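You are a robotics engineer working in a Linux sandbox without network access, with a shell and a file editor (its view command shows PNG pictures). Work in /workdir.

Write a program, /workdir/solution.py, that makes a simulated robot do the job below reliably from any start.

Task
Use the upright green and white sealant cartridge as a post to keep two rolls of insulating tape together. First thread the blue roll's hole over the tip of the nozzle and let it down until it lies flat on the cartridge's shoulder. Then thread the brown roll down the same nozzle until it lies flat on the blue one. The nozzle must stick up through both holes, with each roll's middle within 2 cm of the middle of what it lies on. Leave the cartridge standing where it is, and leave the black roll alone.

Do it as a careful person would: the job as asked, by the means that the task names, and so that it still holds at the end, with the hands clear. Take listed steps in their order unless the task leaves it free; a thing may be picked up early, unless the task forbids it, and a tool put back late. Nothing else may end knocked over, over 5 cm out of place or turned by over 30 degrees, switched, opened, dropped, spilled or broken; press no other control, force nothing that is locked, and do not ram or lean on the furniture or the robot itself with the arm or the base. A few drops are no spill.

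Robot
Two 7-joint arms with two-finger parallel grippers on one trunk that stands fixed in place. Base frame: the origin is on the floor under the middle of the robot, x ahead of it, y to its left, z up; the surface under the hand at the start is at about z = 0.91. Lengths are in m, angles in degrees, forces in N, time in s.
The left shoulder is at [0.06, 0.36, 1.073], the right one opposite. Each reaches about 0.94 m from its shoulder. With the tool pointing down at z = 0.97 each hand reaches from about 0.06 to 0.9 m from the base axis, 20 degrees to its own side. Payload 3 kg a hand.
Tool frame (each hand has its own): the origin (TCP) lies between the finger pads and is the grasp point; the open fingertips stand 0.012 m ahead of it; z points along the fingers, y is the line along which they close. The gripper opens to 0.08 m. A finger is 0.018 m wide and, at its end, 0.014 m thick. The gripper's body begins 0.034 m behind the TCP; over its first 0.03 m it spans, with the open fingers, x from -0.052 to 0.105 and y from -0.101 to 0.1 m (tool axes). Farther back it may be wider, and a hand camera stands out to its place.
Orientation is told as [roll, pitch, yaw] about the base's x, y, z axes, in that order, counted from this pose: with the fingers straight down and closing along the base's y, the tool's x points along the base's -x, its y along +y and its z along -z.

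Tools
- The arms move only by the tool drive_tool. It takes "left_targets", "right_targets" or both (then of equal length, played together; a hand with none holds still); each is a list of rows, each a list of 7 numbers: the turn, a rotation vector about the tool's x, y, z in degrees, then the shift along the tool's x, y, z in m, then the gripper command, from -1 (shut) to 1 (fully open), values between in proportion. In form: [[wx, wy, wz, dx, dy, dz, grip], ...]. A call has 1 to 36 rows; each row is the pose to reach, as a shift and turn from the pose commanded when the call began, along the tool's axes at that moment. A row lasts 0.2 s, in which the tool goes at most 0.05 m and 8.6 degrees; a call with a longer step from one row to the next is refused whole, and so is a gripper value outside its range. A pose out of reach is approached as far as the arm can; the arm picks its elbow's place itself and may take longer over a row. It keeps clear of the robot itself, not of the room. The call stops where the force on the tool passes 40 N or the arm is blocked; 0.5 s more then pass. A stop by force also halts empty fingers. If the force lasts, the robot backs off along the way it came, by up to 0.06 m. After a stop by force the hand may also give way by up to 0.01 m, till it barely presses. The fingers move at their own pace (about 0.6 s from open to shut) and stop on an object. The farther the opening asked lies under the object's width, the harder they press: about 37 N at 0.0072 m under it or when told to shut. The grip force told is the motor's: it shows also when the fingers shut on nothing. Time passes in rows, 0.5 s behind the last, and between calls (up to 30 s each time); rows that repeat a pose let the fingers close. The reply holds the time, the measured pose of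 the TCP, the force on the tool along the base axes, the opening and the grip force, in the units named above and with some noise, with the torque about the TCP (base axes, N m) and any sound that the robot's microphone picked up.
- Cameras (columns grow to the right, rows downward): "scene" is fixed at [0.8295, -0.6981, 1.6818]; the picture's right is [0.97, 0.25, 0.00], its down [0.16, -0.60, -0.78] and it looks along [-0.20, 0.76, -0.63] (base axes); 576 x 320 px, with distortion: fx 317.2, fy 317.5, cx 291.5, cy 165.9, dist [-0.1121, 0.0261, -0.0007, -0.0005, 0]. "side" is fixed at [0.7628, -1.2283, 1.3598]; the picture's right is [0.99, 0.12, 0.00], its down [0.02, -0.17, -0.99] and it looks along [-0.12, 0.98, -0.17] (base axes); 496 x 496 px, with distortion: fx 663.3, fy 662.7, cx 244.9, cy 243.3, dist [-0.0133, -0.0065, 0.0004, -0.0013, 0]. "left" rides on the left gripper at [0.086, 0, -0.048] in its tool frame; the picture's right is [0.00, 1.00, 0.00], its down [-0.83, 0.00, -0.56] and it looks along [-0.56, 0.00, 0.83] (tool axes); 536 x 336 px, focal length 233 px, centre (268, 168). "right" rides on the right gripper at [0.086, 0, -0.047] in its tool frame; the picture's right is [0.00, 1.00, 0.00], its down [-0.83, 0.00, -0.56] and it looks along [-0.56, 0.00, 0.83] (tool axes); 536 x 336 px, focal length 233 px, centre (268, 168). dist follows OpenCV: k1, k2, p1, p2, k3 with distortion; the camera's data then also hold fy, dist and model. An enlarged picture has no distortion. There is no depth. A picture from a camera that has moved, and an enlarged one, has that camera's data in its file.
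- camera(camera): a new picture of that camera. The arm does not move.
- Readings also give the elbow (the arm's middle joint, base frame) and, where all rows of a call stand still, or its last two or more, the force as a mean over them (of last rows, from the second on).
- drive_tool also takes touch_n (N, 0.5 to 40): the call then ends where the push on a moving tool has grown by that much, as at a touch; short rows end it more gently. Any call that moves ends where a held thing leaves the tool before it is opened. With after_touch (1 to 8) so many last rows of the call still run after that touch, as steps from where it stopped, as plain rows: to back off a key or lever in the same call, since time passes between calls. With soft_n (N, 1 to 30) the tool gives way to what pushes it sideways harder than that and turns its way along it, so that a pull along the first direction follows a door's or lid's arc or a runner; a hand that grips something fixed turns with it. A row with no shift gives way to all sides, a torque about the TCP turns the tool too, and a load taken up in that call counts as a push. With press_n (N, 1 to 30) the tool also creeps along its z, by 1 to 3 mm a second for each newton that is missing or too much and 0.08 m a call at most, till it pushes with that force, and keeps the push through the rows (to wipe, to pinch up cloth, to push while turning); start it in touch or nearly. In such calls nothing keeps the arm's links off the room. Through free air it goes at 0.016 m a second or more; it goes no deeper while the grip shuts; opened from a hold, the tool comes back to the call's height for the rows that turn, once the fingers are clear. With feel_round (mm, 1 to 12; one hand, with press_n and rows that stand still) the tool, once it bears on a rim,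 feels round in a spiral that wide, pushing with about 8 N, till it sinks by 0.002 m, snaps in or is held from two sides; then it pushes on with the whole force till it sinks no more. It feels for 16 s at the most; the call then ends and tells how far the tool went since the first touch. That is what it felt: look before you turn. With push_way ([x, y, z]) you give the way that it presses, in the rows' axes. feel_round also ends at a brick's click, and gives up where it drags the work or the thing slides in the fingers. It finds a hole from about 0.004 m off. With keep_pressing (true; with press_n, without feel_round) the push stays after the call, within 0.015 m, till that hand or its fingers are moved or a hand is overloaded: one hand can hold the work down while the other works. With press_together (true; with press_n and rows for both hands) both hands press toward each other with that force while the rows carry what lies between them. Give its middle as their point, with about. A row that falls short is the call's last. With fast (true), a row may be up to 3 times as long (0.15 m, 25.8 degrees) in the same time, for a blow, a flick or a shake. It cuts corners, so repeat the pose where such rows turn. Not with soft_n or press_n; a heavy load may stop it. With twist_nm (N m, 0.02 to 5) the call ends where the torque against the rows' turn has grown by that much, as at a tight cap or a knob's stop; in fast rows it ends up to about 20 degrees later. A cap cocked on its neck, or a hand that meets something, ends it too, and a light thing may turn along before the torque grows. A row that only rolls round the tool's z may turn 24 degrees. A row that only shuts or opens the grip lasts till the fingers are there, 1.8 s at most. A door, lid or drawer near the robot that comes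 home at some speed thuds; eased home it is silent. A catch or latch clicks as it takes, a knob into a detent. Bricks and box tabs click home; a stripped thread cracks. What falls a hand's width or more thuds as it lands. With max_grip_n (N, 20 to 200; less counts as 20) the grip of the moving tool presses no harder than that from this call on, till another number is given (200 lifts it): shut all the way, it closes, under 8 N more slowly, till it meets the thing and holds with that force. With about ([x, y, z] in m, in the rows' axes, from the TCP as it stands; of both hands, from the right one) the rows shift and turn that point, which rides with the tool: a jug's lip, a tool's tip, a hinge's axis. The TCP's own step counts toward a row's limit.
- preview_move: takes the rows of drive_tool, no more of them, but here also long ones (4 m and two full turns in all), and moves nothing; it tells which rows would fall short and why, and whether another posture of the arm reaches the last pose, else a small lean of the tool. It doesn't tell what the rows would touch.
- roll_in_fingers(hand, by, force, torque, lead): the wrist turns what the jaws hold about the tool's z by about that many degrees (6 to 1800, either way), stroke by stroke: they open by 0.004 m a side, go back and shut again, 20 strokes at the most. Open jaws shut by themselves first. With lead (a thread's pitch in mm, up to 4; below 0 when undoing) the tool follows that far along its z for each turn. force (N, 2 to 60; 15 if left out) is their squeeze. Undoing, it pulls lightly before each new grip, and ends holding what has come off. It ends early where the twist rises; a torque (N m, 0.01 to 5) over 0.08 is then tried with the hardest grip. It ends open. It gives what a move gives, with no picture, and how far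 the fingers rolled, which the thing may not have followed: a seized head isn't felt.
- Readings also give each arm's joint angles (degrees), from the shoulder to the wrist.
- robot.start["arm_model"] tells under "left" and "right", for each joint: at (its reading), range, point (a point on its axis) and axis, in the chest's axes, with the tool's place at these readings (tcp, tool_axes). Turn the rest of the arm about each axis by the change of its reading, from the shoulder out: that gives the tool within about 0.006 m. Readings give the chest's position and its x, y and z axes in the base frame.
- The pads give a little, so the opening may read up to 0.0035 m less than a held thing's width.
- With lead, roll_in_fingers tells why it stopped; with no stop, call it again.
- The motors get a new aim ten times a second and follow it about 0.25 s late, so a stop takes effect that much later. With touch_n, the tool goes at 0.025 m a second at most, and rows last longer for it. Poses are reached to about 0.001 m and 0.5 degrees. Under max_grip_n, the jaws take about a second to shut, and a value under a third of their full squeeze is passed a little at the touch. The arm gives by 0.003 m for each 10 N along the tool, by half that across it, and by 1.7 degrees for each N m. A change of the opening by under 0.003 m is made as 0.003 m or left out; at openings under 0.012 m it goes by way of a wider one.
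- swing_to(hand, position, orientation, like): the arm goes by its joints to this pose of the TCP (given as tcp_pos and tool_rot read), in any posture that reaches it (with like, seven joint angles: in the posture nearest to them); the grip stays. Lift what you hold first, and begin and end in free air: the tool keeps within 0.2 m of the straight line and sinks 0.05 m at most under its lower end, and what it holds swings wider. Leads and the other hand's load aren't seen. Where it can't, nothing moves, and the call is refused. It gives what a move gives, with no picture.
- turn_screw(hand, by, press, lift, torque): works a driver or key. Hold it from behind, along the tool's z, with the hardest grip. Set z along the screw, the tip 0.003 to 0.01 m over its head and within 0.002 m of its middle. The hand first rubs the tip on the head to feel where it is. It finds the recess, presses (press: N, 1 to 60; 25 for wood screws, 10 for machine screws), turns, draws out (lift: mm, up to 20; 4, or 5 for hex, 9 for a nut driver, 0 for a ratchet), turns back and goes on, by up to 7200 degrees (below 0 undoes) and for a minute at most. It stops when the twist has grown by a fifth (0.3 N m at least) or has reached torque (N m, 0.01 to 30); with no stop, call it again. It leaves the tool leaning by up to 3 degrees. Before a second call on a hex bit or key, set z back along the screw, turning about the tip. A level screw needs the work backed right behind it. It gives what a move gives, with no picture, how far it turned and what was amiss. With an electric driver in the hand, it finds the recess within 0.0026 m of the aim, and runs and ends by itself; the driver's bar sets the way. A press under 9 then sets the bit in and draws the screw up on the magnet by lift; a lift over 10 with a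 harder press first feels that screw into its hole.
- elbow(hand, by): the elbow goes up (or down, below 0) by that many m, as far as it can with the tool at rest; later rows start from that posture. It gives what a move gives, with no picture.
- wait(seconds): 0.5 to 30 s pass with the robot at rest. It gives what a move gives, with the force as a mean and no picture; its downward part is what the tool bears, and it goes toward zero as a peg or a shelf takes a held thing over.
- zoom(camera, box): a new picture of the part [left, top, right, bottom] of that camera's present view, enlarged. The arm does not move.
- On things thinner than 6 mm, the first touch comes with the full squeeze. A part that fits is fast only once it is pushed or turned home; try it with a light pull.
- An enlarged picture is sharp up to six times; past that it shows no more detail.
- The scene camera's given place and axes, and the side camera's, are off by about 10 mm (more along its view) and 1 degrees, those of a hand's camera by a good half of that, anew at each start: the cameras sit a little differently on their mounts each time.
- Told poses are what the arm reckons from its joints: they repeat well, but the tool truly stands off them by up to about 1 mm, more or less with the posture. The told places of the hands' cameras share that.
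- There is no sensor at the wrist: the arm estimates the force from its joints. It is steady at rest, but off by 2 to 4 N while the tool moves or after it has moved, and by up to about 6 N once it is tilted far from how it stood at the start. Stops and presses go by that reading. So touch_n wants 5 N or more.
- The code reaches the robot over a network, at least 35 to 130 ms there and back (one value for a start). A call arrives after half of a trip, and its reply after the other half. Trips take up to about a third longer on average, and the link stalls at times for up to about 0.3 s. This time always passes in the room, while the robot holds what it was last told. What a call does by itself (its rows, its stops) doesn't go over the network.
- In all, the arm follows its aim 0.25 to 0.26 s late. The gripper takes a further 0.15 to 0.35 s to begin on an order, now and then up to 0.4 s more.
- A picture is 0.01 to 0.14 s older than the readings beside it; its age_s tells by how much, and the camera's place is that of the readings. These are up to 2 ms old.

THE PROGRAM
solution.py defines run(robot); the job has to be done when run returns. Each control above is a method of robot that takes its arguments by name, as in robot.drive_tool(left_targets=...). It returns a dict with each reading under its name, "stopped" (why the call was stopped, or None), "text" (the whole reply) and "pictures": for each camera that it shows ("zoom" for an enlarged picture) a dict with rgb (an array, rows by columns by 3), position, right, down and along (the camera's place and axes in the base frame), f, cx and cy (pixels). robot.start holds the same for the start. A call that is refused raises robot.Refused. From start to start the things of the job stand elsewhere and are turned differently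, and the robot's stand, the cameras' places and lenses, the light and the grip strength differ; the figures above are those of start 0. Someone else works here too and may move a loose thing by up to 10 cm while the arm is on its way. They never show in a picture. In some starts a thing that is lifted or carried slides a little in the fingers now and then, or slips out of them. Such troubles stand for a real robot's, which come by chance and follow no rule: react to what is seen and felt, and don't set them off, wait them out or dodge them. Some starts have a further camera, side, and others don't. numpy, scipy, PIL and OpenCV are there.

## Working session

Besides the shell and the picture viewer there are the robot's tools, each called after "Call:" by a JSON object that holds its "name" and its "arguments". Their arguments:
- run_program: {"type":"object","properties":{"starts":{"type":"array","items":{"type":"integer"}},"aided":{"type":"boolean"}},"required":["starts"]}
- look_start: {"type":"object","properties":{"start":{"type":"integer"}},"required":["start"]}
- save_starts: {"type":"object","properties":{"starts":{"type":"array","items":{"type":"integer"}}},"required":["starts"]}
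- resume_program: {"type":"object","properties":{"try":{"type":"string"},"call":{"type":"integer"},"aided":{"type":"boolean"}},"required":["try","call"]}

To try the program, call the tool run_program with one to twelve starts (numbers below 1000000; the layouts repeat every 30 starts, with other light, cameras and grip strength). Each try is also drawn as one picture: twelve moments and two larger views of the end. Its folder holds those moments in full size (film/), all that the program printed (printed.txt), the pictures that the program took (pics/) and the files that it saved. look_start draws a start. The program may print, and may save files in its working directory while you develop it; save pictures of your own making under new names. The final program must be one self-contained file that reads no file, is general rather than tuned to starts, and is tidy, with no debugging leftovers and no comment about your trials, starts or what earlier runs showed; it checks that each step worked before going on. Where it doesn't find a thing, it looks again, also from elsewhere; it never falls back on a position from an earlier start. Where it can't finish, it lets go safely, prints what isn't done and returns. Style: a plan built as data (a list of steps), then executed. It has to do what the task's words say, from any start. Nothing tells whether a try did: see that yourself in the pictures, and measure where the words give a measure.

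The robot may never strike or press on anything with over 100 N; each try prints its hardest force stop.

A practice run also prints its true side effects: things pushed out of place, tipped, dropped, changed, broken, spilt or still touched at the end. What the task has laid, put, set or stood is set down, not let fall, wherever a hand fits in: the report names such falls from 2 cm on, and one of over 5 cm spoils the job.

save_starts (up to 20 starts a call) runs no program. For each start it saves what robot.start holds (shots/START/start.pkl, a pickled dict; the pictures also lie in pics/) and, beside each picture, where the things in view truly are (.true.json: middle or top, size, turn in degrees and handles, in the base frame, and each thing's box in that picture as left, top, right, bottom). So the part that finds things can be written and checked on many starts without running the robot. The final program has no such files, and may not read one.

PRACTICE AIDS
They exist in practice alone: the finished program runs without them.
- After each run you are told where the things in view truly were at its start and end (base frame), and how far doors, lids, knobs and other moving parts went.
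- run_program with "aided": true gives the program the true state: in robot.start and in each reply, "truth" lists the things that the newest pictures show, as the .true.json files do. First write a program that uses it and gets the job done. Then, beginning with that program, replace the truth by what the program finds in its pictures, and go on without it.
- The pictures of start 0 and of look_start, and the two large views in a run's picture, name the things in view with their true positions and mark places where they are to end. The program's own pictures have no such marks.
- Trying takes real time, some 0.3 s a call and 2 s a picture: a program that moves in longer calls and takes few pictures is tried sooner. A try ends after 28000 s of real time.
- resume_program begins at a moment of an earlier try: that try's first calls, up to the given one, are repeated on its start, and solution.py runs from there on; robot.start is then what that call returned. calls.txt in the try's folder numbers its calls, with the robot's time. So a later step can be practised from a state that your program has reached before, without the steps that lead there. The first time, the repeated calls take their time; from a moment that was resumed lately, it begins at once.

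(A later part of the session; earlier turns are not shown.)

```bash
cd /workdir && cat src/p3_vision.py
```

```text
# ------------------------------------------------------------------------------------------------ seeing

# Weights of the logarithmic red, green and blue.
LIGHT, GREEN, BLUE, TAN = np.array([[1 / 3] * 3, [-0.5, 1, -0.5], [-1, 0, 1], [0.7, 0.5, -0.2]])
ROLL_HUES = {"blue": np.array([-0.6, -0.6, 0.9]), "brown": np.array([0.9, -0.7, -0.5]), "black": -0.9 * LIGHT}

Fit = namedtuple("Fit", "values share")
LEAST_SHARE = 0.5
by_share = attrgetter("share")


class View:
    """A picture in logarithmic colours, with the camera that took it and the hand that carries the camera."""

    def __init__(self, picture, tool=None, mount=np.zeros(6)):
        self.log = cv2.GaussianBlur(np.log(picture["rgb"].astype(np.float32) + 16), (0, 0), 0.7)
        told_axes = np.array([picture[key] for key in ("right", "down", "along")], float).T
        self.eye = picture["position"] + told_axes @ mount[:3]
        self.axes = told_axes @ turned(mount[3:])
        self.focal = np.array([picture["f"], picture.get("fy", picture["f"])])
        self.centre = np.array([picture["cx"], picture["cy"]]) - 0.5
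        self.dist = picture.get("dist")
        self.tool, self.cartridge, self.screening_rolls = tool, None, []

    def project(self, points):
        local = (points - self.eye) @ self.axes
        ahead = local[..., 2:] > 0.01
        xy = local[..., :2] / np.where(ahead, local[..., 2:], 1)
        if self.dist is not None:
            k1, k2, p1, p2, k3 = self.dist
            r2, cross = dot(xy, xy), 2 * xy[..., :1] * xy[..., 1:]
            ahead = ahead & (r2 < 2)
            xy = xy * (1 + r2 * (k1 + r2 * (k2 + r2 * k3))) + cross * [p1, p2] + (r2 + 2 * xy ** 2) * [p2, p1]
        return np.where(ahead, xy * self.focal + self.centre, -1e3)

    def inside(self, pixels):
        return ((pixels > 2) & (pixels < np.array(self.log.shape[1::-1]) - 3)).all(-1)

    def colours(self, pixels):
        flat = np.clip(pixels, -1e3, 1e4).reshape(-1, 2).astype(np.float32)
        padded = np.resize(flat, (-(-len(flat) // 256), 256, 2))
        values = cv2.remap(self.log, padded, None, cv2.INTER_LINEAR, borderMode=cv2.BORDER_REPLICATE)
        return values.reshape(-1, 3)[:len(flat)].reshape(*pixels.shape[:-1], 3)

    def sample(self, points):
        """The colours at these points of the room; nan outside the picture."""
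        pixels = self.project(points)
        return np.where(self.inside(pixels)[..., None], self.colours(pixels), np.nan)

    def normals(self, points, tangent, side):
        """The pixels of points on edges, and the direction across each edge toward its side."""
        pixels = self.project(points)
        normal = unit(self.project(points + 1e-4 * tangent) - pixels)[:, ::-1] * [1, -1]
        return pixels, normal * np.sign(dot(self.project(points + 1e-4 * side) - pixels, normal))

    def sees(self, points):
        """Which points lie in the picture, and not behind a roll, the cartridge or the camera's own fingers."""
        seen = self.inside(self.project(points))
        for middle, up in self.screening_rolls:
            for level in (-ROLL_H / 2, 0, ROLL_H / 2):
                share = ((middle - self.eye) @ up + level) / np.minimum((points - self.eye) @ up, -1e-6)
                hit = self.eye + share[..., None] * (points - self.eye)
                radius = np.linalg.norm(np.cross(hit - middle, up), axis=-1)
                seen &= ~((share > 0) & (share < 1) & (radius > HOLE_R - 0.001) & (radius < ROLL_R + 0.002))
        if self.cartridge is not None:
            rays = (points - self.eye)[..., None, :] * np.linspace(0.3, 0.98, 70)[:, None] + self.eye
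            within = np.linalg.norm((rays - self.cartridge)[..., :2], axis=-1) < TUBE_R - 0.003
            seen &= ~(within & (rays[..., 2] < SHOULDER_Z - 0.005)).any(-1)
        if self.tool is not None:
            position, axes, width = self.tool
            eye, local = (self.eye - position) @ axes, (points - position) @ axes
            for x in (0.0105, 0.0, -0.0105):
                share = (x - eye[0]) / np.minimum(local[..., 0] - eye[0], -1e-6)
                hit = eye + share[..., None] * (local - eye)
                aside, z = np.abs(hit[..., 1]) - width / 2, hit[..., 2]
                thickness = 0.0155 + np.clip(-0.006 - z, 0, 0.016)
                seen &= ~((share < 1) & (z < 0.0135) & (aside > -0.001) & (aside < thickness))
        return seen


class Outline:
    """Points on a thing's edges: each has a tangent, a side, and the change of colour toward that side."""

    def __init__(self):
        self.parts = []

    def add(self, points, tangent, side, change, shown=True, thin_line=False):
        count = len(points)
        self.parts.append([points] + [np.broadcast_to(v, (count, 3)) for v in (tangent, side, change)]
                          + [np.broadcast_to(v, count) for v in (shown, thin_line)])
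        return self

    def edge(self, start, end, count, side, change, shown=True):
        return self.add(np.linspace(start, end, count), unit(np.subtract(end, start)), side, change, shown)

    def arrays(self):
        return [np.concatenate(column) for column in zip(*self.parts)]


def fit_outline(view, outline_of, guess, spread, reaches, faintest=0.06):
    """Moves a model's values until its outline lies on the picture's edges, sought so many pixels far.

    Gives the values, and the share of the outline in view that lies on an edge.
    """
    guess, spread = np.array(guess, float), np.array(spread, float)
    values, share = guess, 0.0
    for reach in reaches:
        *columns, shown, thin_line = outline_of(values).arrays()
        use = shown & view.sees(columns[0])
        if use.sum() < 28:
            return Fit(values, 0.0)
        points, tangent, side, change = (column[use] for column in columns)
        pixels, normal = view.normals(points, tangent, side)
        steps = np.arange(-reach - 2, reach + 2.1, 0.5)
        profile = (view.colours(pixels[:, None] + steps[:, None] * normal[:, None]) * change[:, None]).sum(-1)
        flanks = profile[:, :-8], profile[:, 8:]
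        ridge = profile[:, 4:-4] - np.maximum(*flanks) / 2 - sum(flanks) / 4
        response = np.where(thin_line[use, None], ridge, profile[:, 6:-2] - profile[:, 2:-6])
        steps = steps[4:-4]
        peak = (response * np.exp(-0.5 * (steps / reach) ** 2))[:, 1:-1].argmax(1) + 1
        before, top, after = (response[np.arange(len(peak)), peak + k] for k in (-1, 0, 1))
        between = 0.25 * (after - before) / np.maximum(2 * top - before - after, 1e-6)
        offset, strength = steps[peak] + np.clip(between, -0.5, 0.5), np.clip(top / faintest - 0.5, 0, 1)
        slope = np.hstack([dot(view.project(outline_of(values + nudge).arrays()[0][use]) - pixels, normal)
                           for nudge in 0.01 * np.diag(spread)]) / 0.01
        move = np.zeros(len(values))
        for scale in np.geomspace(reach, max(0.5, reach / 6), 6):
            weighted = slope.T * strength / (1 + ((offset - slope @ move) / scale) ** 2) ** 2 / 2
            move = np.linalg.solve(weighted @ slope + np.eye(len(values)),
                                   weighted @ offset + (guess - values) / spread)
        values = values + move * spread
        share = float(np.mean((np.abs(offset - slope @ move) < 1.2) & (top > faintest)))
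    return Fit(values, share)


def pad_outline(width):
    """The edges of the two dark finger pads as the hand's camera sees them, in tool axes."""
    half, thick, root, back, tip = 0.00875, 0.0094, 0.0087, -0.0055, 0.0097
    outline = Outline()
    for s in (1, -1):
        y = s * width / 2
        (outline
         .edge((half, y + s * thick, back + 0.001), (half, y + s * thick, tip - 0.002), 12, (0, s, 0), LIGHT)
         .edge((half - 0.003, y + s * root, back), (0.002 - half, y + s * root, back), 10, (0, s, 0), LIGHT)
         .edge((half - 0.0003, y + s * 0.001, tip), (half - 0.0003, y + s * 0.008, tip), 8, (0, 0, 1), LIGHT)
         .edge((-half, y + s * 0.001, back), (-half, y + s * 0.007, back), 8, (0, 0, -1), LIGHT)
         .edge((-half, y, back + 0.0005), (-half, y, back + 0.005), 5, (0, -s, 0), LIGHT))
    return outline


def fit_mount(picture, tool, guess=None):
    """How a hand's camera truly sits, as shift and turn in its own axes, from where it shows the pads."""
    view, (position, axes, width) = View(picture), tool
    points, tangent, side, change, _, _ = pad_outline(width).arrays()
    points, tangent, side = position + points @ axes.T, tangent @ axes.T, side @ axes.T
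    if guess is None:
        shifts = np.mgrid[-12:13, -12:13, -22:23:2].reshape(3, -1).T / 1000
        pixels, normal = view.project(points - (shifts @ view.axes.T)[:, None]), view.normals(points, tangent, side)[1]
        contrast = (view.colours(pixels + 2.5 * normal) - view.colours(pixels - 2.5 * normal)) @ LIGHT
        guess = shifts[np.clip(contrast, -0.2, 0.7).sum(1).argmax()]

    def outline_of(values):
        local = ((points - view.eye) @ view.axes - values[:3]) @ turned([0, 0, values[3]])
        return Outline().add(view.eye + local @ view.axes.T, tangent, side, change)

    values, share = fit_outline(view, outline_of, [*guess[:3], 0], [0.005, 0.005, 0.005, 0.008], (6, 4, 3, 2), 0.12)
    return Fit(np.insert(values, 3, [0, 0]), share)


def search_corner(views, near):
    """The corner whose panel, back wall and tray edges best match the pictures, round a point on the counter."""
    cell, best, found = 0.008, -np.inf, None
    u, v = np.mgrid[-0.72:0.72:cell, -0.8:0.6:cell]

    def edge(grid, axis, length, full, middle):
        step = np.nan_to_num(np.roll(grid, -1, axis) - np.roll(grid, 1, axis))
        run = uniform_filter1d(np.clip(step / full, -1, 1), round(length / cell), 1 - axis)
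        return np.roll(maximum_filter1d(run, 3, axis), [-round(m / cell) for m in middle], (0, 1))

    for yaw in np.radians(np.arange(-72, 73, 3)):
        points, score = Corner(*near[:2], yaw).place(u, v), 0
        for view in views:
            colours = view.sample(points)
            light, blue = colours @ LIGHT, colours @ BLUE
            score = (score + 2 * edge(-light, 1, COUNTER_DEPTH, 0.3, (COUNTER_DEPTH / 2, 0))
                     + edge(light, 0, TRAY_FROM_PANEL, 0.2, (COUNTER_DEPTH, -TRAY_FROM_PANEL / 2))
                     + edge(-blue, 1, 0.48, 0.15, ((TRAY_FRONT + TRAY_BACK) / 2, -TRAY_FROM_PANEL))
                     + edge(blue, 0, 0.4, 0.15, (TRAY_FRONT, -TRAY_FROM_PANEL - 0.2)))
        score[(u > 0.02) | (u < -COUNTER_DEPTH) | (v < 0) | (v > 0.55)] = -np.inf
        if score.max() > best:
            best, found = score.max(), Corner(*points.reshape(-1, 3)[score.argmax(), :2], yaw)
    return found


def fit_corner(view, corner, first=False):
    """The corner's pose from the feet of the panel and the back wall; at first also from the coarser edges."""
    facing, rim, tray = corner.local(view.eye)[1] < -0.02, COUNTER_Z + 0.002, -TRAY_FROM_PANEL

    def outline_of(pose):
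        at, (u, v, _) = Corner(*pose).place, Corner(*pose).axes.T
        return (Outline()
                .edge(at(0.02, -PANEL_SEAM), at(COUNTER_DEPTH - 0.02, -PANEL_SEAM), 110, -v, LIGHT, facing)
                .edge(at(COUNTER_DEPTH, -0.02), at(COUNTER_DEPTH, -0.45), 80, u, LIGHT, facing)
                .edge(at(0, 0, COUNTER_Z + 0.02), at(0, 0, COUNTER_Z + 0.4), 30, -u, LIGHT, facing and first)
                .edge(at(TRAY_FRONT + 0.02, tray, rim), at(TRAY_BACK - 0.02, tray, rim), 40, -v, BLUE, first)
                .edge(at(TRAY_FRONT, tray - 0.03, rim), at(TRAY_FRONT, tray - 0.3, rim), 20, u, BLUE, first)
                .edge(at(TRAY_BACK, tray - 0.03, rim), at(TRAY_BACK, tray - 0.3, rim), 20, -u, BLUE, first))

    spread, reaches = ((0.015, 0.015, 0.03), (7, 5, 3, 2)) if first else ((0.003, 0.003, 0.003), (7, 4, 2))
    return fit_outline(view, outline_of, corner.pose, spread, reaches)


def search_cartridge(views, near=(0.6, 0), reach=(0.55, 1), step=0.008):
    """The foot's place at which the pictures best show the green label between white, and how well they do."""
    x, y = (np.arange(middle - half, middle + half, step) for middle, half in zip(near, reach))
    feet = np.stack(np.meshgrid(x, y, 0.0), -1).reshape(-1, 1, 3)
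    label = np.linspace(LABEL_Z[2] + 0.012, LABEL_Z[3] - 0.012, 6)[:, None] * UP
    white = np.array([LABEL_Z[1:3].mean(), LABEL_Z[2] - 0.012, LABEL_Z[3] + 0.012])[:, None] * UP
    score = 0
    for view in views:
        toward = unit((view.eye - feet) * [1, 1, 0])
        front, aside = feet + TUBE_R * toward, 1.7 * TUBE_R * np.cross(UP, toward)
        on, band, plain, left, right = (
            np.clip(np.nan_to_num(view.sample(points) @ GREEN) / 0.3 - 0.5, 0, 1).mean(1)
            for points in (front + label, front + LABEL_Z[:2].mean() * UP, front + white,
                           feet + aside + label, feet - aside + label))
        score = score + np.maximum(on + 0.3 * band - plain - (left + right) / 2, 0)
    return Fit(feet[score.argmax(), 0, :2], score.max())


def fit_cartridge(view, guess):
    """The place of the cartridge's foot from the edges of its green label and band."""
    ring = circle(72)

    def outline_of(values):
        foot, radius, outline = np.append(values[:2], 0), values[2], Outline()
        gap = max(apart(view.eye, foot), ROLL_R)
        toward, cosine = (view.eye - foot) * [1, 1, 0] / gap, radius / gap
        for low, high, count in ((*LABEL_Z[:2], 5), (*LABEL_Z[2:], 24)):
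            for s in (1, -1):
                out = cosine * toward + s * np.sqrt(1 - cosine ** 2) * np.cross(UP, toward)
                flank = foot + radius * out
                outline.edge(flank + (low + 0.003) * UP, flank + (high - 0.003) * UP, count, -out, GREEN)
        for z, green_side in zip(LABEL_Z[1:], (-UP, UP, -UP)):
            outline.add(foot + TUBE_R * ring + z * UP, np.cross(UP, ring), green_side, GREEN,
                        ring @ toward > cosine + 0.2)
        return outline

    values, share = fit_outline(view, outline_of, [*guess[:2], TUBE_R], (0.01, 0.01, 0.001), (20, 12, 7, 4, 2))
    return Fit(values[:2], share)


def fit_nozzle(view, guess):
    """The place of the cartridge from above, by the light foot of its nozzle on the shaded shoulder."""
    ring = circle(60)

    def outline_of(xy):
        foot = np.append(xy, NOZZLE_FOOT_Z)
        behind_cone = ring @ (foot - view.eye) > 0.6 * NOZZLE_R * (view.eye - foot)[2] / (TIP_Z - NOZZLE_FOOT_Z)
        return Outline().add(foot + NOZZLE_R * ring, np.cross(UP, ring), -ring, LIGHT, ~behind_cone)

    starts = guess[:2] + np.mgrid[-8:9, -8:9].reshape(2, -1).T / 1000
    inner, outer = (view.sample(np.insert(starts, 2, NOZZLE_FOOT_Z, 1)[:, None] + (NOZZLE_R + d) * circle(16)) @ LIGHT
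                    for d in (-0.0015, 0.0015))
    start = starts[np.clip(np.nan_to_num(inner - outer), -0.3, 0.3).sum(1).argmax()]
    return fit_outline(view, outline_of, start, (0.003, 0.003), (3, 2))


def roll_outline(view, roll, colour, through=False):
    """A roll's outer edges, the thin light line of its core and, if one sees through it, the hole's lower edge."""
    (middle, up), hue = roll, ROLL_HUES[colour]
    ring, sight = circle(48) @ tipped(UP, up).T, view.eye - middle
    tangent, top, bottom = np.cross(up, ring), middle + ROLL_H / 2 * up, middle - ROLL_H / 2 * up
    facing = ring @ sight > ROLL_R
    return (Outline()
            .add(top + RIM_R * ring, tangent, -ring - 0.3 * up, hue, ~facing | (sight @ up < ROLL_H / 2))
            .add(bottom + RIM_R * ring, tangent, 0.3 * up - ring, hue, facing)
            .add(top + CORE_R * ring, tangent, ring, TAN, unit(sight) @ up > 0.3, thin_line=True)
            .add(bottom + HOLE_R * ring, tangent, -ring, LIGHT, through & (ring @ sight < HOLE_R - 0.008)))


def fit_roll(view, guess, colour, resting=False):
    """A roll's pose near a guess. One that rests keeps its height and tilt."""
    up = guess.up * (1 if guess.up @ (view.eye - guess.middle) > 0 else -1)

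    def roll_of(values):
        return Roll(values[:3], turned(values[3:]) @ up)

    spread = np.array([0.006, 0.006, 0.004, 0.12, 0.12, 0.12]) * ([1, 1, 1e-4, 1e-4, 1e-4, 1] if resting else 1)
    values, share = fit_outline(view, lambda values: roll_outline(view, roll_of(values), colour),
                                [*guess.middle, 0, 0, 0], spread, (9, 6, 3, 2))
    return Fit(roll_of(values), share)


def roll_contrast(view, middles, up):
    """The colours round a roll's face less that of its surroundings, for each of these middles."""
    axes, facing = tipped(UP, up).T, np.clip(2 * dot(unit(view.eye - middles), up), -1, 1)
    faces = (middles + ROLL_H / 2 * facing * up)[..., None, :]
    face = view.sample(faces + np.concatenate([radius * circle(10) for radius in (0.0235, 0.03)]) @ axes)
    around = view.sample(faces + 0.054 * circle(12) @ axes)
    order = np.argsort(-(around @ LIGHT), -1)[..., 3:5, None]
    return np.nan_to_num(face - np.take_along_axis(around, order, -2).mean(-2, keepdims=True))


def roll_colour(contrast):
    """The colour that a roll's contrast with the counter stands for, or None."""
    light, green, blue = (np.median(contrast, 0) @ weights for weights in (LIGHT, GREEN, BLUE))
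    if not (light < -0.2 and green < 0.08):
        return None
    return "blue" if blue > 0.25 else "brown" if blue < -0.135 else "black"


def counter_grid(corner, step):
    return corner.place(*np.mgrid[0:COUNTER_DEPTH - 0.005:step, -0.8:-0.005:step], COUNTER_Z + ROLL_H / 2)


def find_lying_rolls(view, corner):
    """The rolls that a picture shows lying on the counter, as a fit for each colour."""
    grid, found = counter_grid(corner, 0.005), {}
    contrast = roll_contrast(view, grid, UP)
    score = np.clip(np.maximum(-contrast @ LIGHT, contrast @ ROLL_HUES["blue"]) / 0.5, -0.3, 1).mean(-1)
    score += 0.1 * np.clip(-contrast @ LIGHT, 0, 1).mean(-1)
    peaks = (score == maximum_filter(score, 9)) & (score > 0.35)
    for index in np.argsort(-score[peaks])[:10]:
        colour = roll_colour(contrast[peaks][index])
        if colour is not None:
            fit = fit_roll(view, Roll(grid[peaks][index], UP), colour, resting=True)
            if fit.share > max(LEAST_SHARE, found[colour].share if colour in found else 0):
                found[colour] = fit
    return found


def likeness(view, points, colour, corner):
    """From 0 to 1, how much the picture has a roll's colour at these points, against the counter's."""
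    counter = view.sample(corner.place(*np.mgrid[0.03:0.58:0.02, -0.42:-0.02:0.02])).reshape(-1, 3)
    counter = counter[np.isfinite(counter[:, 0])]
    contrast = np.nan_to_num(view.sample(points) - (np.median(counter, 0) if len(counter) else np.nan))
    light, green, blue = (contrast @ weights for weights in (LIGHT, GREEN, BLUE))
    if colour == "blue":
        return np.clip(blue / 0.25 - 0.8, 0, 1) * np.clip(-green / 0.06, 0, 1)
    return np.clip(-(blue + green) / 0.15 - 0.7, 0, 1) * np.clip(-light / 0.3, 0, 1)


def silhouette_match(view, middles, up, colour, corner):
    """For a roll at each middle, how much more of its colour is within its silhouette than just outside."""
    sight = unit(view.eye - middles)[..., None, :]
    outward = unit(np.cross(sight, circle(12) @ view.axes.T))
    cosine = np.minimum(np.abs(dot(outward, up)), 1)
    reach = ROLL_R * np.sqrt(1 - cosine ** 2) + ROLL_H / 2 * cosine
    ring = 0.0265 * circle(12) @ tipped(UP, up).T + ROLL_H / 2 * np.clip(2 * dot(sight, up), -1, 1) * up
    inner, outer = likeness(view, middles[..., None, :] + np.stack([ring, (reach + 0.005) * outward]), colour, corner)
    return inner.mean(-1) - outer.mean(-1)


def follow_roll(view, guess, colour, scene):
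    """A roll's pose near a guess. On the counter it lies or stands, unless it clearly leans on something."""
    fit = fit_roll(view, guess, colour)
    if not fit.values.on_post():
        middle, up = fit.values
        up = UP if fit.values.tilt() < 45 else unit(up * [1, 1, 0])
        rest = fit_roll(view, Roll(np.append(middle[:2], COUNTER_Z + half_height(up)), up), colour, resting=True)
        if rest.share > fit.share - 0.12 or scene.room(middle, colour) > 0.003:
            fit = rest
    return fit if silhouette_match(view, *fit.values, colour, scene.corner) > 0.35 else fit._replace(share=0)


def search_roll(view, colour, scene):
    """The best fit of a roll in any pose: on the counter, on another roll, against something or on the nozzle."""
    leans = [(0, 1), (20, 8), (45, 10), (68, 16), (90, 16)]
    ups = np.concatenate([np.sin(np.radians(lean)) * circle(count) + np.cos(np.radians(lean)) * UP
                          for lean, count in leans])
    grid = counter_grid(scene.corner, 0.006).reshape(-1, 3)
    near = likeness(view, grid[:, None] + 0.012 * UP + 0.02 * circle(8), colour, scene.corner).mean(1)
    grid = grid[np.argsort(-near)[:600]]
    post = scene.seat() + np.mgrid[-12:13:4, -12:13:4, 0:17:8].reshape(3, -1).T / 1000
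    guesses = []
    for up in ups:
        lifts = [0, ROLL_H] if up[2] == 1 else [half_height(up) - ROLL_H / 2]
        middles = np.concatenate([grid + lift * UP for lift in lifts] + [post] * int(up[2] > 0.5))
        match = silhouette_match(view, middles, up, colour, scene.corner)
        guesses.append(Fit(Roll(middles[match.argmax()], up), match.max()))
    guesses = sorted(guesses, key=by_share)[-6:]
    return max((follow_roll(view, guess, colour, scene) if match > 0.3 else Fit(guess, 0)
                for guess, match in guesses[::-1]), key=by_share)


def fit_hold(view, hold, colour):
    """How the roll sits in the fingers of the camera's own hand."""

    def outline_of(values):
        return roll_outline(view, Hold(values[3], values[:3]).roll(*view.tool[:2]), colour, through=True)

    values, share = fit_outline(view, outline_of, [*hold.middle, hold.tilt], (0.004, 0.001, 0.004, 5), (14, 8, 4, 2))
    return Fit(Hold(values[3], values[:3]), share)
```

```bash
cd /workdir && cat src/p4_rig.py
```

```text
# ------------------------------------------------------------------------------------- working the robot

TOLD_AXES = np.diag([-1.0, 1.0, -1.0])
SQUEEZE, HELD_WIDTH = 0.056, 0.0665
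TOUCH_N = 8


class Setback(Exception):
    """A step did not work."""


class Rig:
    """The robot's controls in terms of poses (position, axes), postures (radians) and openings."""

    def __init__(self, robot):
        self.robot, self.readings = robot, dict(robot.start)
        self.arms = {hand: Arm(hand) for hand in HANDS}
        self.openings = dict.fromkeys(HANDS, WIDEST)
        self.mounts = defaultdict(list)

    def call(self, control, **arguments):
        reply = getattr(self.robot, control)(**arguments)
        self.readings.update(reply)
        return reply

    def pose(self, hand):
        turn = Rotation.from_euler("xyz", self.readings[hand + "_tool_rot"], degrees=True)
        return np.array(self.readings[hand + "_tcp_pos"]), turn.as_matrix() @ TOLD_AXES

    def joints(self, hand):
        return np.radians(self.readings[hand + "_joint angles"])

    def width(self, hand):
        return self.readings[hand + "_width"]

    def holds_roll(self, hand):
        return abs(self.width(hand) - HELD_WIDTH) < 0.004

    def view(self, camera):
        """A new picture. A hand's camera is calibrated on its first few that show the open fingers."""
        picture, mounts = self.call("camera", camera=camera)["pictures"][camera], self.mounts[camera]
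        tool = (*self.pose(camera), self.width(camera)) if camera in HANDS else None
        if tool and self.openings[camera] == WIDEST and len(mounts) < 7:
            mount, share = fit_mount(picture, tool, mounts[-1] if len(mounts) > 1 else None)
            if share > 0.6:
                mounts.append(mount)
        return View(picture, tool, np.median(mounts, 0) if mounts else np.zeros(6))

    def drive(self, hand, moves, **options):
        rows = [[*map(float, move), 2 * self.openings[hand] / WIDEST - 1] for move in moves]
        return self.call("drive_tool", **{hand + "_targets": rows}, **options)

    def glide(self, hand, pose, pace=0.025, guarded=False):
        """Moves the tool straight to a pose, easing in and out, and tells whether it got there unstopped."""
        position, axes = self.pose(hand)
        turn, shift = Rotation.from_matrix(axes.T @ pose[1]).as_rotvec(degrees=True), (pose[0] - position) @ axes
        count = min(int(max(np.linalg.norm(shift) / pace, np.linalg.norm(turn) / 5.5, 1)) + 1, 36)
        time = np.arange(1, count + 1) / count
        reply = self.drive(hand, np.outer(time ** 2 * (3 - 2 * time), [*turn, *shift]),
                           **({"touch_n": TOUCH_N} if guarded else {}))
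        return not reply["stopped"] and np.linalg.norm(self.pose(hand)[0] - pose[0]) < 0.004

    def grip(self, hand, opening):
        self.openings[hand] = opening
        self.drive(hand, np.zeros((2, 6)))

    def swing(self, hand, posture):
        """Moves the joints straight to a posture, or part of the way where the robot refuses the whole."""
        for share in (1, 0.5, 0.25):
            target = self.joints(hand) + share * (posture - self.joints(hand))
            position, axes = (part[0] for part in self.arms[hand].tool(target))
            orientation = Rotation.from_matrix(axes @ TOLD_AXES).as_euler("xyz", degrees=True)
            try:
                reply = self.call("swing_to", hand=hand, position=position.tolist(),
                                  orientation=orientation.tolist(), like=np.degrees(target).tolist())
            except self.robot.Refused:
                continue
            if reply["stopped"]:
                raise Setback(f"the {hand} arm was stopped on its way")
            return share == 1
        raise Setback(f"the {hand} arm found no way")
```

```bash
cd /workdir && cat src/p5_job.py; cat src/debug.py; cat build.py
```

```text
# ----------------------------------------------------------------------------------------------- the job

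LONGEST_SWING = np.radians([40, 35, 40, 35, 45, 40, 120])
LOOKOUTS = [(0.42, -0.2), (0.15, -0.2), (0.3, -0.38), (0.5, -0.45), (0.1, -0.45)]
GLANCES = [(0, 12), (20, -12), (-40, 0), (20, -12), (0, 12)]
Tolerance = namedtuple("Tolerance", "offset tilt")
NEAT, PASSABLE = Tolerance(0.008, 5), Tolerance(0.016, 12)
MOST_SEATINGS = 3


def other(hand):
    return HANDS[1 - HANDS.index(hand)]


class Job:
    """The steps of the job, and what they know: the scene, the working hand, its transfer and what it holds."""

    def __init__(self, robot):
        self.rig, self.scene = Rig(robot), Scene()
        self.hand, self.transfer, self.held, self.engaged = HANDS[0], None, None, False
        self.way_back, self.shunned, self.glances = [], [], list(GLANCES)
        self.seatings, self.done = Counter(), set()

    # ---- looking

    def observe_cartridge(self, view):
        """Corrects the cartridge's place by a picture, and tells whether that showed it."""
        scene = self.scene
        xy, share = fit_cartridge(view, scene.cartridge)
        if share < LEAST_SHARE:
            guess, score = search_cartridge([view], scene.cartridge[:2], (0.13, 0.13), 0.004)
            xy, share = fit_cartridge(view, guess) if score > 0.4 else (xy, 0)
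        if share >= LEAST_SHARE and (view.tool or apart(xy, scene.cartridge) > 0.015):
            scene.move_cartridge(xy)
        return share >= LEAST_SHARE

    def observe_roll(self, view, colour):
        """Corrects a loose roll's pose by a picture, and tells whether that showed it."""
        scene = self.scene
        fits = [follow_roll(view, scene.rolls[colour], colour, scene)] if colour in scene.rolls else []
        if not fits or fits[0].share < 0.8:
            fits.append(search_roll(view, colour, scene))
        roll, share = max(fits, key=by_share)
        if share >= LEAST_SHARE:
            scene.rolls[colour] = roll
        return share >= LEAST_SHARE

    def observe(self, view, colour=None):
        """Corrects the scene by a picture of a hand's camera; tells which of the cartridge and this roll it showed."""
        scene = self.scene
        view.screening_rolls = list(scene.threaded.values())
        view.cartridge = scene.cartridge
        if self.held:
            view.screening_rolls.append(self.transfer.hold.roll(*view.tool[:2]))
        seen = {colour} if colour and self.observe_roll(view, colour) else set()
        view.screening_rolls += [scene.rolls[name] for name in seen if scene.rolls[name].on_post()]
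        view.cartridge = None
        seen |= {"cartridge"} if self.observe_cartridge(view) else set()
        view.cartridge = scene.cartridge
        pose, share = fit_corner(view, scene.corner)
        if share >= LEAST_SHARE:
            scene.corner = Corner(*pose)
        if not self.held:
            scene.rolls.update({name: fit.values for name, fit in find_lying_rolls(view, scene.corner).items()
                                if name != colour and name not in scene.threaded})
        return seen

    def look(self, colour=None):
        return self.observe(self.rig.view(self.hand), colour)

    def look_from_above(self, point, colour=None):
        """Looks at a point with the hand that gets there best."""
        for hand in (self.hand, other(self.hand)):
            posture = plan_lookout(self.space(hand, alone=True), point, self.rig.joints(hand))
            if posture is not None:
                self.take_turn(hand)
                self.travel(hand, posture)
                return self.look(colour)
        return set()

    def look_at_load(self):
        """Measures how the roll sits in the fingers now, and gives the picture."""
        view = self.rig.view(self.hand)
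        self.check_load()
        hold, share = fit_hold(view, self.transfer.hold, self.held)
        if share < 0.4:
            raise Setback(f"the {self.held} roll does not sit properly in the fingers")
        self.transfer = self.transfer._replace(hold=hold)
        return view

    def check_load(self):
        if self.held and not self.rig.holds_roll(self.hand):
            colour, self.held = self.held, None
            raise Setback(f"the {colour} roll slipped out of the fingers")

    # ---- moving

    def space(self, hand, handled=None, alone=False, reserve=True):
        other_arm = None if alone else self.rig.arms[other(hand)].balls(self.rig.joints(other(hand)))
        return Space(self.rig.arms[hand], self.scene, other_arm, handled, reserve)

    def travel(self, hand, goal):
        """Swings an empty hand to a posture along a clear route, in short parts."""
        rig, route = self.rig, None
        for _ in range(40):
            route = route or self.space(hand).route(rig.joints(hand), goal)
            if not route:
                break
            rest = route[0] - rig.joints(hand)
            parts = int(np.abs(rest / LONGEST_SWING).max()) + 1
            posture = rig.joints(hand) + rest / parts
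            whole = rig.swing(hand, posture)
            if whole and parts == 1:
                route.pop(0)
                if not route:
                    return
            if whole and np.abs(rig.joints(hand) - posture).max() > 0.15:
                route = None
        raise Setback(f"no clear route for the {hand} arm")

    def take_turn(self, hand):
        """Makes this the working hand, and folds the other arm away to its side unless it is behind the panel."""
        self.hand, idle = hand, other(hand)
        u, v, _ = self.scene.corner.local(self.rig.pose(idle)[0])
        joints = self.rig.joints(idle)
        postures = np.radians([[turn, -35, 0, 110, 0, 100, np.degrees(joints[6])] for turn in (-50, -70, -90, -30)])
        folded = postures[np.minimum(self.space(idle, alone=True).clearance(postures), 0.1).argmax()]
        if (u < 0 or v < 0) and np.abs(folded - joints).max() > 0.2:
            self.travel(idle, folded)

    def steer(self, colour, stop, wall_gap=0.0):
        """Fits the rest of the transfer to the newest looks, and gives the tool's pose at this stop."""
        transfer, seat = self.transfer, self.scene.seat(wall_gap)
        if transfer.threads():
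            if apart(seat, transfer.middles[1]) > 0.03:
                raise Setback("the cartridge stands elsewhere now")
            transfer = transfer._replace(middles=(transfer.middles[0], seat))
        transfer = transfer.adjusted(self.space(self.hand, colour, reserve=False), self.rig.joints(self.hand), stop)
        if transfer is None:
            self.shunned.append(self.transfer.entry)
            raise Setback("the way on is not clear")
        self.transfer = transfer
        return transfer.pose(stop)

    def advance(self, pose, **manner):
        """Glides on, and keeps the way back."""
        self.engaged = True
        self.way_back.append(self.rig.pose(self.hand))
        arrived = self.rig.glide(self.hand, pose, **manner)
        self.check_load()
        if not arrived:
            self.shunned.append(self.transfer.entry)
            raise Setback(f"the {self.hand} hand met something on its way")

    def touch_down(self, pose, margin):
        """Feels its way down to a pose, and tells whether it ended within a margin of that."""
        self.rig.glide(self.hand, pose, pace=0.003, guarded=True)
        self.check_load()
        return np.linalg.norm(self.rig.pose(self.hand)[0] - pose[0]) < margin

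    def let_go(self, colour):
        """Opens the hand as far as there is room, and draws it back into free air."""
        rig, hand = self.rig, self.hand
        if self.held:
            self.scene.rolls[colour], self.held = self.transfer.hold.roll(*rig.pose(hand)), None
        if self.engaged:
            space = self.space(hand, colour)
            rig.grip(hand, WIDEST if space.clearance(rig.joints(hand)) > 0 else NARROW + 0.003)
            position, axes = rig.pose(hand)
            rig.glide(hand, (position + 0.022 * UP - 0.01 * ahead_of(axes), axes), pace=0.01)
            wished = (0.12, 0.055) if position[2] > SHOULDER_Z else (0.08, 0.175)
            self.engaged = not rig.glide(hand, space.escape(rig.joints(hand), wished))
        if rig.openings[hand] != WIDEST:
            rig.grip(hand, WIDEST)

    def recover(self, colour):
        """After a setback: takes a held roll back to where it lay, and gets the hand clear."""
        if self.held:
            for pose in self.way_back[:0:-1]:
                if self.rig.holds_roll(self.hand):
                    self.rig.glide(self.hand, pose, pace=0.015)
            if self.rig.holds_roll(self.hand):
                self.rig.glide(self.hand, self.transfer.pose(GRASP), pace=0.003, guarded=True)
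        self.let_go(colour)

    def accept(self, colour, tolerance):
        """Counts a roll as threaded if it lies flat and centred on what is beneath it."""
        scene, roll = self.scene, self.scene.rolls[colour]
        beneath = [scene.cartridge, *(middle for middle, _ in scene.threaded.values())][-1]
        if (apart(roll.middle, beneath) > tolerance.offset or roll.tilt() > tolerance.tilt
                or abs(roll.middle[2] - scene.seat()[2]) > ROLL_H / 2):
            raise Setback(f"the {colour} roll does not lie flat and centred on its seat")
        scene.threaded[colour] = scene.rolls.pop(colour)
        self.done.add(colour)

    # ---- the steps of the plan

    def survey(self, subject):
        """Finds the cartridge, the furniture and the rolls, and aligns the fixed camera with the hands' ones."""
        rig, scene = self.rig, self.scene
        fixed, *views = (rig.view(camera) for camera in ("scene", *HANDS))
        xy, score = search_cartridge([fixed, *views])
        scene.cartridge, scene.corner = np.append(xy, COUNTER_Z), search_corner([fixed, *views], xy)
        views.sort(key=lambda view: -apart(view.eye, xy))
        corners = [fit_corner(view, scene.corner, first=True) for view in views]
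        scene.corner = Corner(*max(corners, key=by_share).values)
        scene.rolls = {}
        seen = set().union(*(self.observe(view) for view in views))
        if score < 0.5 or not seen or max(corners, key=by_share).share < 0.3:
            self.glance()
            raise Setback("the cartridge and the counter are not to be made out")
        guess, score = search_cartridge([fixed], scene.cartridge[:2], (0.06, 0.06), 0.004)
        if score > 0.4:
            shift = np.append(scene.cartridge[:2] - fit_cartridge(fixed, guess).values, 0)
            rig.mounts["scene"].append(np.append(shift @ fixed.axes, np.zeros(3)))
        self.done.add(subject)

    def glance(self):
        """Turns both hands where they are, for another view."""
        yaw, pitch = np.radians(self.glances.pop(0) if self.glances else (0, 0))
        for hand in HANDS:
            position, axes = self.rig.pose(hand)
            self.rig.glide(hand, (position, turned(yaw * UP) @ axes @ turned([0, pitch, 0])), guarded=True)

    def find(self, colour):
        """Looks for the roll unless its place is known: from here, with the fixed camera, then from above."""
        scene = self.scene
        if colour in scene.rolls or colour in self.look(colour) or self.observe_roll(self.rig.view("scene"), colour):
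            return
        for point in [scene.corner.place(u, v) for u, v in LOOKOUTS] + [scene.seat() - 0.12 * UP]:
            if colour in self.look_from_above(point, colour):
                return
        raise Setback(f"the {colour} roll is not to be seen")

    def choose(self, colour):
        """Chooses hand, hold and way. Where there is none, it first looks closer, then plans without reserve."""
        for reserve, point in ((True, None), (True, self.scene.rolls[colour].middle),
                               (False, self.scene.seat() - 0.12 * UP)):
            if point is not None:
                self.look_from_above(point, colour)
            planners = [Planner(self.space(hand, colour, True, reserve), self.rig.joints(hand), self.shunned, hold)
                        for hand in HANDS for hold in map(Hold.deepest, THREADING_TILTS + OTHER_TILTS)]
            self.transfer = plan_pass(planners, self.scene, colour)
            if self.transfer:
                return
        if not self.scene.rolls[colour].on_post():
            del self.scene.rolls[colour]
            raise Setback(f"neither hand can take the {colour} roll to the nozzle")
        self.accept(colour, PASSABLE)

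    def approach(self, colour):
        """Brings the open fingers round the roll, with a new look at every stop."""
        self.take_turn(self.transfer.hand)
        self.travel(self.hand, self.transfer.entry)
        for stop in (HOVER, NEAR, GRASP):
            seen = self.look(colour)
            if stop == GRASP and "cartridge" not in seen:
                self.observe_cartridge(self.rig.view("scene"))
            if stop != HOVER and colour not in seen:
                del self.scene.rolls[colour]
                raise Setback(f"the {colour} roll is not where it was")
            roll = self.scene.rolls[colour]
            if (np.linalg.norm(roll.middle - self.transfer.middles[0]) > (0.006 if stop == GRASP else 0.035)
                    or abs(roll.up @ self.transfer.frames[0][:, 2]) < np.cos(np.radians(15))):
                raise Setback(f"the {colour} roll lies differently now")
            self.transfer = self.transfer.starting_at(roll)
            if stop != GRASP:
                self.advance(self.steer(colour, stop))
        if not self.touch_down(self.steer(colour, GRASP), 0.003):
            self.shunned.append(self.transfer.entry)
            raise Setback(f"the fingers met something at the {colour} roll")

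    def grasp(self, colour):
        self.rig.grip(self.hand, SQUEEZE)
        del self.scene.rolls[colour]
        if not self.rig.holds_roll(self.hand):
            raise Setback(f"the fingers did not close on the {colour} roll")
        self.held, self.way_back = colour, []

    def carry(self, colour):
        """Carries the roll low over the counter, to its new place or to the foot of the cartridge."""
        self.advance(self.transfer.pose(LIFT), pace=0.012)
        self.look_at_load()
        self.advance(self.steer(colour, FOOT))

    def thread(self, colour):
        """Raises the roll beside the cartridge, and brings its hole over the nozzle's tip."""
        if len(self.transfer.stops) <= OVER_TIP:
            return
        if "cartridge" not in self.observe(self.look_at_load()) and not self.observe_cartridge(self.rig.view("scene")):
            raise Setback("the cartridge is not to be seen")
        self.advance(self.steer(colour, TOP, wall_gap=0.003))
        self.advance(self.transfer.pose(OVER_TIP))
        view = self.look_at_load()
        view.screening_rolls = [self.transfer.hold.roll(*view.tool[:2])]
        xy, share = fit_nozzle(view, self.scene.cartridge)
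        if share > 0.7:
            self.scene.move_cartridge(xy)
        position, axes = self.steer(colour, LAID, wall_gap=0.002)
        self.advance((position + RESEAT_LIFT * UP, axes), pace=0.004, guarded=True)

    def set_down(self, colour):
        """Lets the roll down the last bit, till it rests, and lets go."""
        self.look_at_load()
        if not self.touch_down(self.steer(colour, LAID), 0.007):
            self.shunned.append(self.transfer.entry)
            raise Setback(f"the {colour} roll does not go all the way down")
        self.let_go(colour)

    def inspect(self, colour):
        """Looks at the roll where it was laid. One that lies askew on the nozzle gets seated anew."""
        if colour not in self.look(colour):
            del self.scene.rolls[colour]
            raise Setback(f"the {colour} roll is not where it was laid")
        if self.transfer.threads():
            self.seatings[colour] += 1
            self.accept(colour, NEAT if self.seatings[colour] < MOST_SEATINGS else PASSABLE)


# ---------------------------------------------------------------------------------------------- the plan

Stage = namedtuple("Stage", "goal subject steps most_passes")
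ROLL_STEPS = [Job.find, Job.choose, Job.approach, Job.grasp, Job.carry, Job.thread, Job.set_down, Job.inspect]
PLAN = [Stage("find the cartridge", "cartridge", [Job.survey], 6),
        Stage("thread the blue roll onto the nozzle", "blue", ROLL_STEPS, 16),
        Stage("thread the brown roll onto the blue one", "brown", ROLL_STEPS, 16)]


def run_pass(job, stage):
    """Takes a stage's steps in turn. After a setback the hand is empty and clear, ready for another pass."""
    try:
        for step in stage.steps:
            if stage.subject not in job.done:
                step(job, stage.subject)
    except (Setback, job.rig.robot.Refused) as setback:
        print(f"Setback: {setback}")
        job.recover(stage.subject)


def run(robot):
    job = Job(robot)
    for index, stage in enumerate(PLAN):
        for _ in range(stage.most_passes):
            if stage.subject not in job.done:
                run_pass(job, stage)
        if stage.subject not in job.done:
            print("Not done:", "; ".join(later.goal for later in PLAN[index:]))
            return
    print("Done: both rolls lie on the cartridge, with the nozzle through their holes.")
# ======== debug wrapper
import pickle,time,builtins
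np.set_printoptions(precision=1,suppress=True,linewidth=220)
LOG=[]; TR={}
_F=open('debug.txt','w')
def dbg(*a): builtins.print(*a,file=_F,flush=True)
def _truth(job):
    T=job.rig.readings.get('truth') or []
    for t in T:
        if 'cartridge' in t['name']: TR['cart']=np.array(t['centre'])
    return [(np.array(t['centre']),t['tilt']) for t in T if 'roll of ins' in t['name']]
def _vs(job,roll):
    T=_truth(job)
    t=min(T,key=lambda t:np.linalg.norm(t[0]-roll.middle),default=None)
    if t is None or np.linalg.norm(t[0]-roll.middle)>.08: return '@%s %.0f'%(roll.middle*1000,roll.tilt())
    return '%s %.0f/%s'%((roll.middle-t[0])*1000,roll.tilt(),t[1])
_call=Rig.call
def call(self,control,**a):
    before={h:self.joints(h) for h in HANDS}
    try: r=_call(self,control,**a)
    except self.robot.Refused as e:
        dbg('   REFUSED',control,np.degrees(before.get(a.get('hand'),0)),np.array(a.get('like',0)),e); raise
    if r.get('stopped'): dbg('   STOP',TR.get('step'),r['clock'],control,r['stopped'][:130],np.array(r[self.job.hand+'_contact_force']))
    if control=='swing_to':
        d=np.degrees(self.joints(a['hand']))-a['like']
        if np.abs(d).max()>6: dbg('   drift',np.array(a['like']),d)
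    if control=='drive_tool':
        h=[k for k in HANDS if k+'_targets' in a][0]; p,R=self.arms[h].tool(self.joints(h))
        P,_=self.arms[h].follow(before[h],p,R,10); d=np.degrees(self.joints(h)-P[0,-1])
        if np.abs(d).max()>4: dbg('   dls dev',TR.get('step'),np.degrees(P[0,-1]),d)
    return r
Rig.call=call
_view=Rig.view
def view(self,camera):
    v=_view(self,camera); J=self.job; m=self.mounts[camera]
    LOG.append(dict(camera=camera,picture=self.readings['pictures'][camera],tool=v.tool,mount=np.median(m,0) if m else np.zeros(6),truth=self.readings.get('truth'),clock=self.readings['clock'],
        held=J.held,hold=J.transfer and tuple(J.transfer.hold),step=TR.get('step'),subject=TR.get('subject'),threaded={k:tuple(r) for k,r in J.scene.threaded.items()},corner=J.scene.corner and J.scene.corner.pose,cartridge=J.scene.cartridge,rolls={k:tuple(r) for k,r in J.scene.rolls.items()},joints={h:self.joints(h) for h in HANDS}))
    _truth(J); dbg(' pic%d'%(len(LOG)-1),camera,TR.get('step'),'t=%.1f'%self.readings['clock'])
    return v
Rig.view=view
_init=Job.__init__
def init(self,robot): _init(self,robot); self.rig.job=TR['job']=self
Job.__init__=init
def _spy(name,show):
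    f=globals()[name]
    def g(*a,**k):
        r=f(*a,**k); show(r,*a); return r
    globals()[name]=g
_c=lambda xy:((xy-TR['cart'][:2]) if 'cart' in TR else xy)*1000
_spy('fit_cartridge',lambda r,*a:r.share and dbg('     cart %.2f'%r.share,_c(r.values)))
_spy('fit_nozzle',lambda r,*a:dbg('     nozzle %.2f'%r.share,_c(r.values)))
_spy('fit_corner',lambda r,*a:r.share and dbg('     corner %.2f'%r.share,r.values*[1000,1000,57.3],'gaps',(np.array([COUNTER_DEPTH,0])-Corner(*r.values).local(TR['job'].scene.cartridge)[:2])*1000))
_spy('fit_mount',lambda r,*a:dbg('     mount %.2f'%r.share,r.values[[0,1,2,5]]*1000))
_spy('fit_hold',lambda r,v,*a:dbg('     HOLD %.2f'%r.share,aim(r.values.tilt)@r.values.middle*1000,'%.1f'%r.values.tilt,'err',_vs(TR['job'],r.values.roll(*v.tool[:2]))))
_spy('search_roll',lambda r,v,c,s:dbg('     search',c,'%.2f'%r.share,_vs(TR['job'],r.values)))
_spy('find_lying_rolls',lambda r,*a:r and dbg('     lying',*['%s %.2f %s'%(c,f.share,_vs(TR['job'],f.values)) for c,f in r.items()]))
_hd=lambda f:np.degrees(np.arctan2(f[1,0],f[0,0]))
_spy('plan_pass',lambda b,*a:dbg('PLAN',b and '%s%d cost %.1f %.0f>%.0f %s n=%d foot %s lean %d entry %s'%(b.hand[0],b.hold.tilt,b.cost,_hd(b.frames[0]),_hd(b.frames[1]),'post' if b.threads() else 'RELAY %s'%(b.middles[1]*100),len(b.stops),b.stops[FOOT][:2]*100,b.stops[-2][2],np.degrees(b.entry))))
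_or=Job.observe_roll
def observe_roll(self,view,colour):
    r=_or(self,view,colour); dbg('     roll',colour,_vs(self,self.scene.rolls[colour]) if r else 'unseen'); return r
Job.observe_roll=observe_roll
_acc=Job.accept
def accept(self,colour,tol):
    s=self.scene; r=s.rolls[colour]; dbg('ACCEPT?',colour,(r.middle-[*s.cartridge[:2],s.seat()[2]])*1000,'tilt %.1f'%r.tilt()); _acc(self,colour,tol)
Job.accept=accept
def _wrap(f):
    def g(job,c):
        TR['step']=f.__name__; TR['subject']=c; t=time.process_time(); f(job,c)
        if time.process_time()-t>4: dbg('   cpu',f.__name__,'%.1f'%(time.process_time()-t))
    g.__name__=f.__name__; return g
PLAN=[s._replace(steps=[_wrap(f) for f in s.steps]) for s in PLAN]
_run=run
def run(robot):
    try: _run(robot)
    finally: pickle.dump(LOG,open('log.pkl','wb'))
def print(*a):
    dbg('>>',TR.get('step'),*a); builtins.print(*a)
_grip=Rig.grip
def grip(self,hand,c):
    F=np.array(self.readings[hand+'_contact_force']); z=self.pose(hand)[0][2]; gap=self.job.space(hand,TR['subject']).clearance(self.joints(hand))
    _grip(self,hand,c); r=self.readings; dbg('  grip %.3f'%c,'t=%.1f'%r['clock'],'w %.1f'%(self.width(hand)*1000),'F',r[hand+'_gripper_force'],'z %.1f'%(z*1000),F,np.array(r[hand+'_contact_force']),'gap %.1f'%(gap*1000))
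Rig.grip=grip
import sys,glob
parts=sorted(glob.glob('/workdir/src/p[0-9]*.py'))
s=''.join(open(p).read() for p in parts).rstrip()+'\n'
open('/workdir/core.py','w').write(s)
for extra in sys.argv[1:]:
    if extra!='final': s+='\n\n'+open('/workdir/src/'+extra+'.py').read()
if sys.argv[1:]: open('/workdir/solution.py','w').write(s)
```

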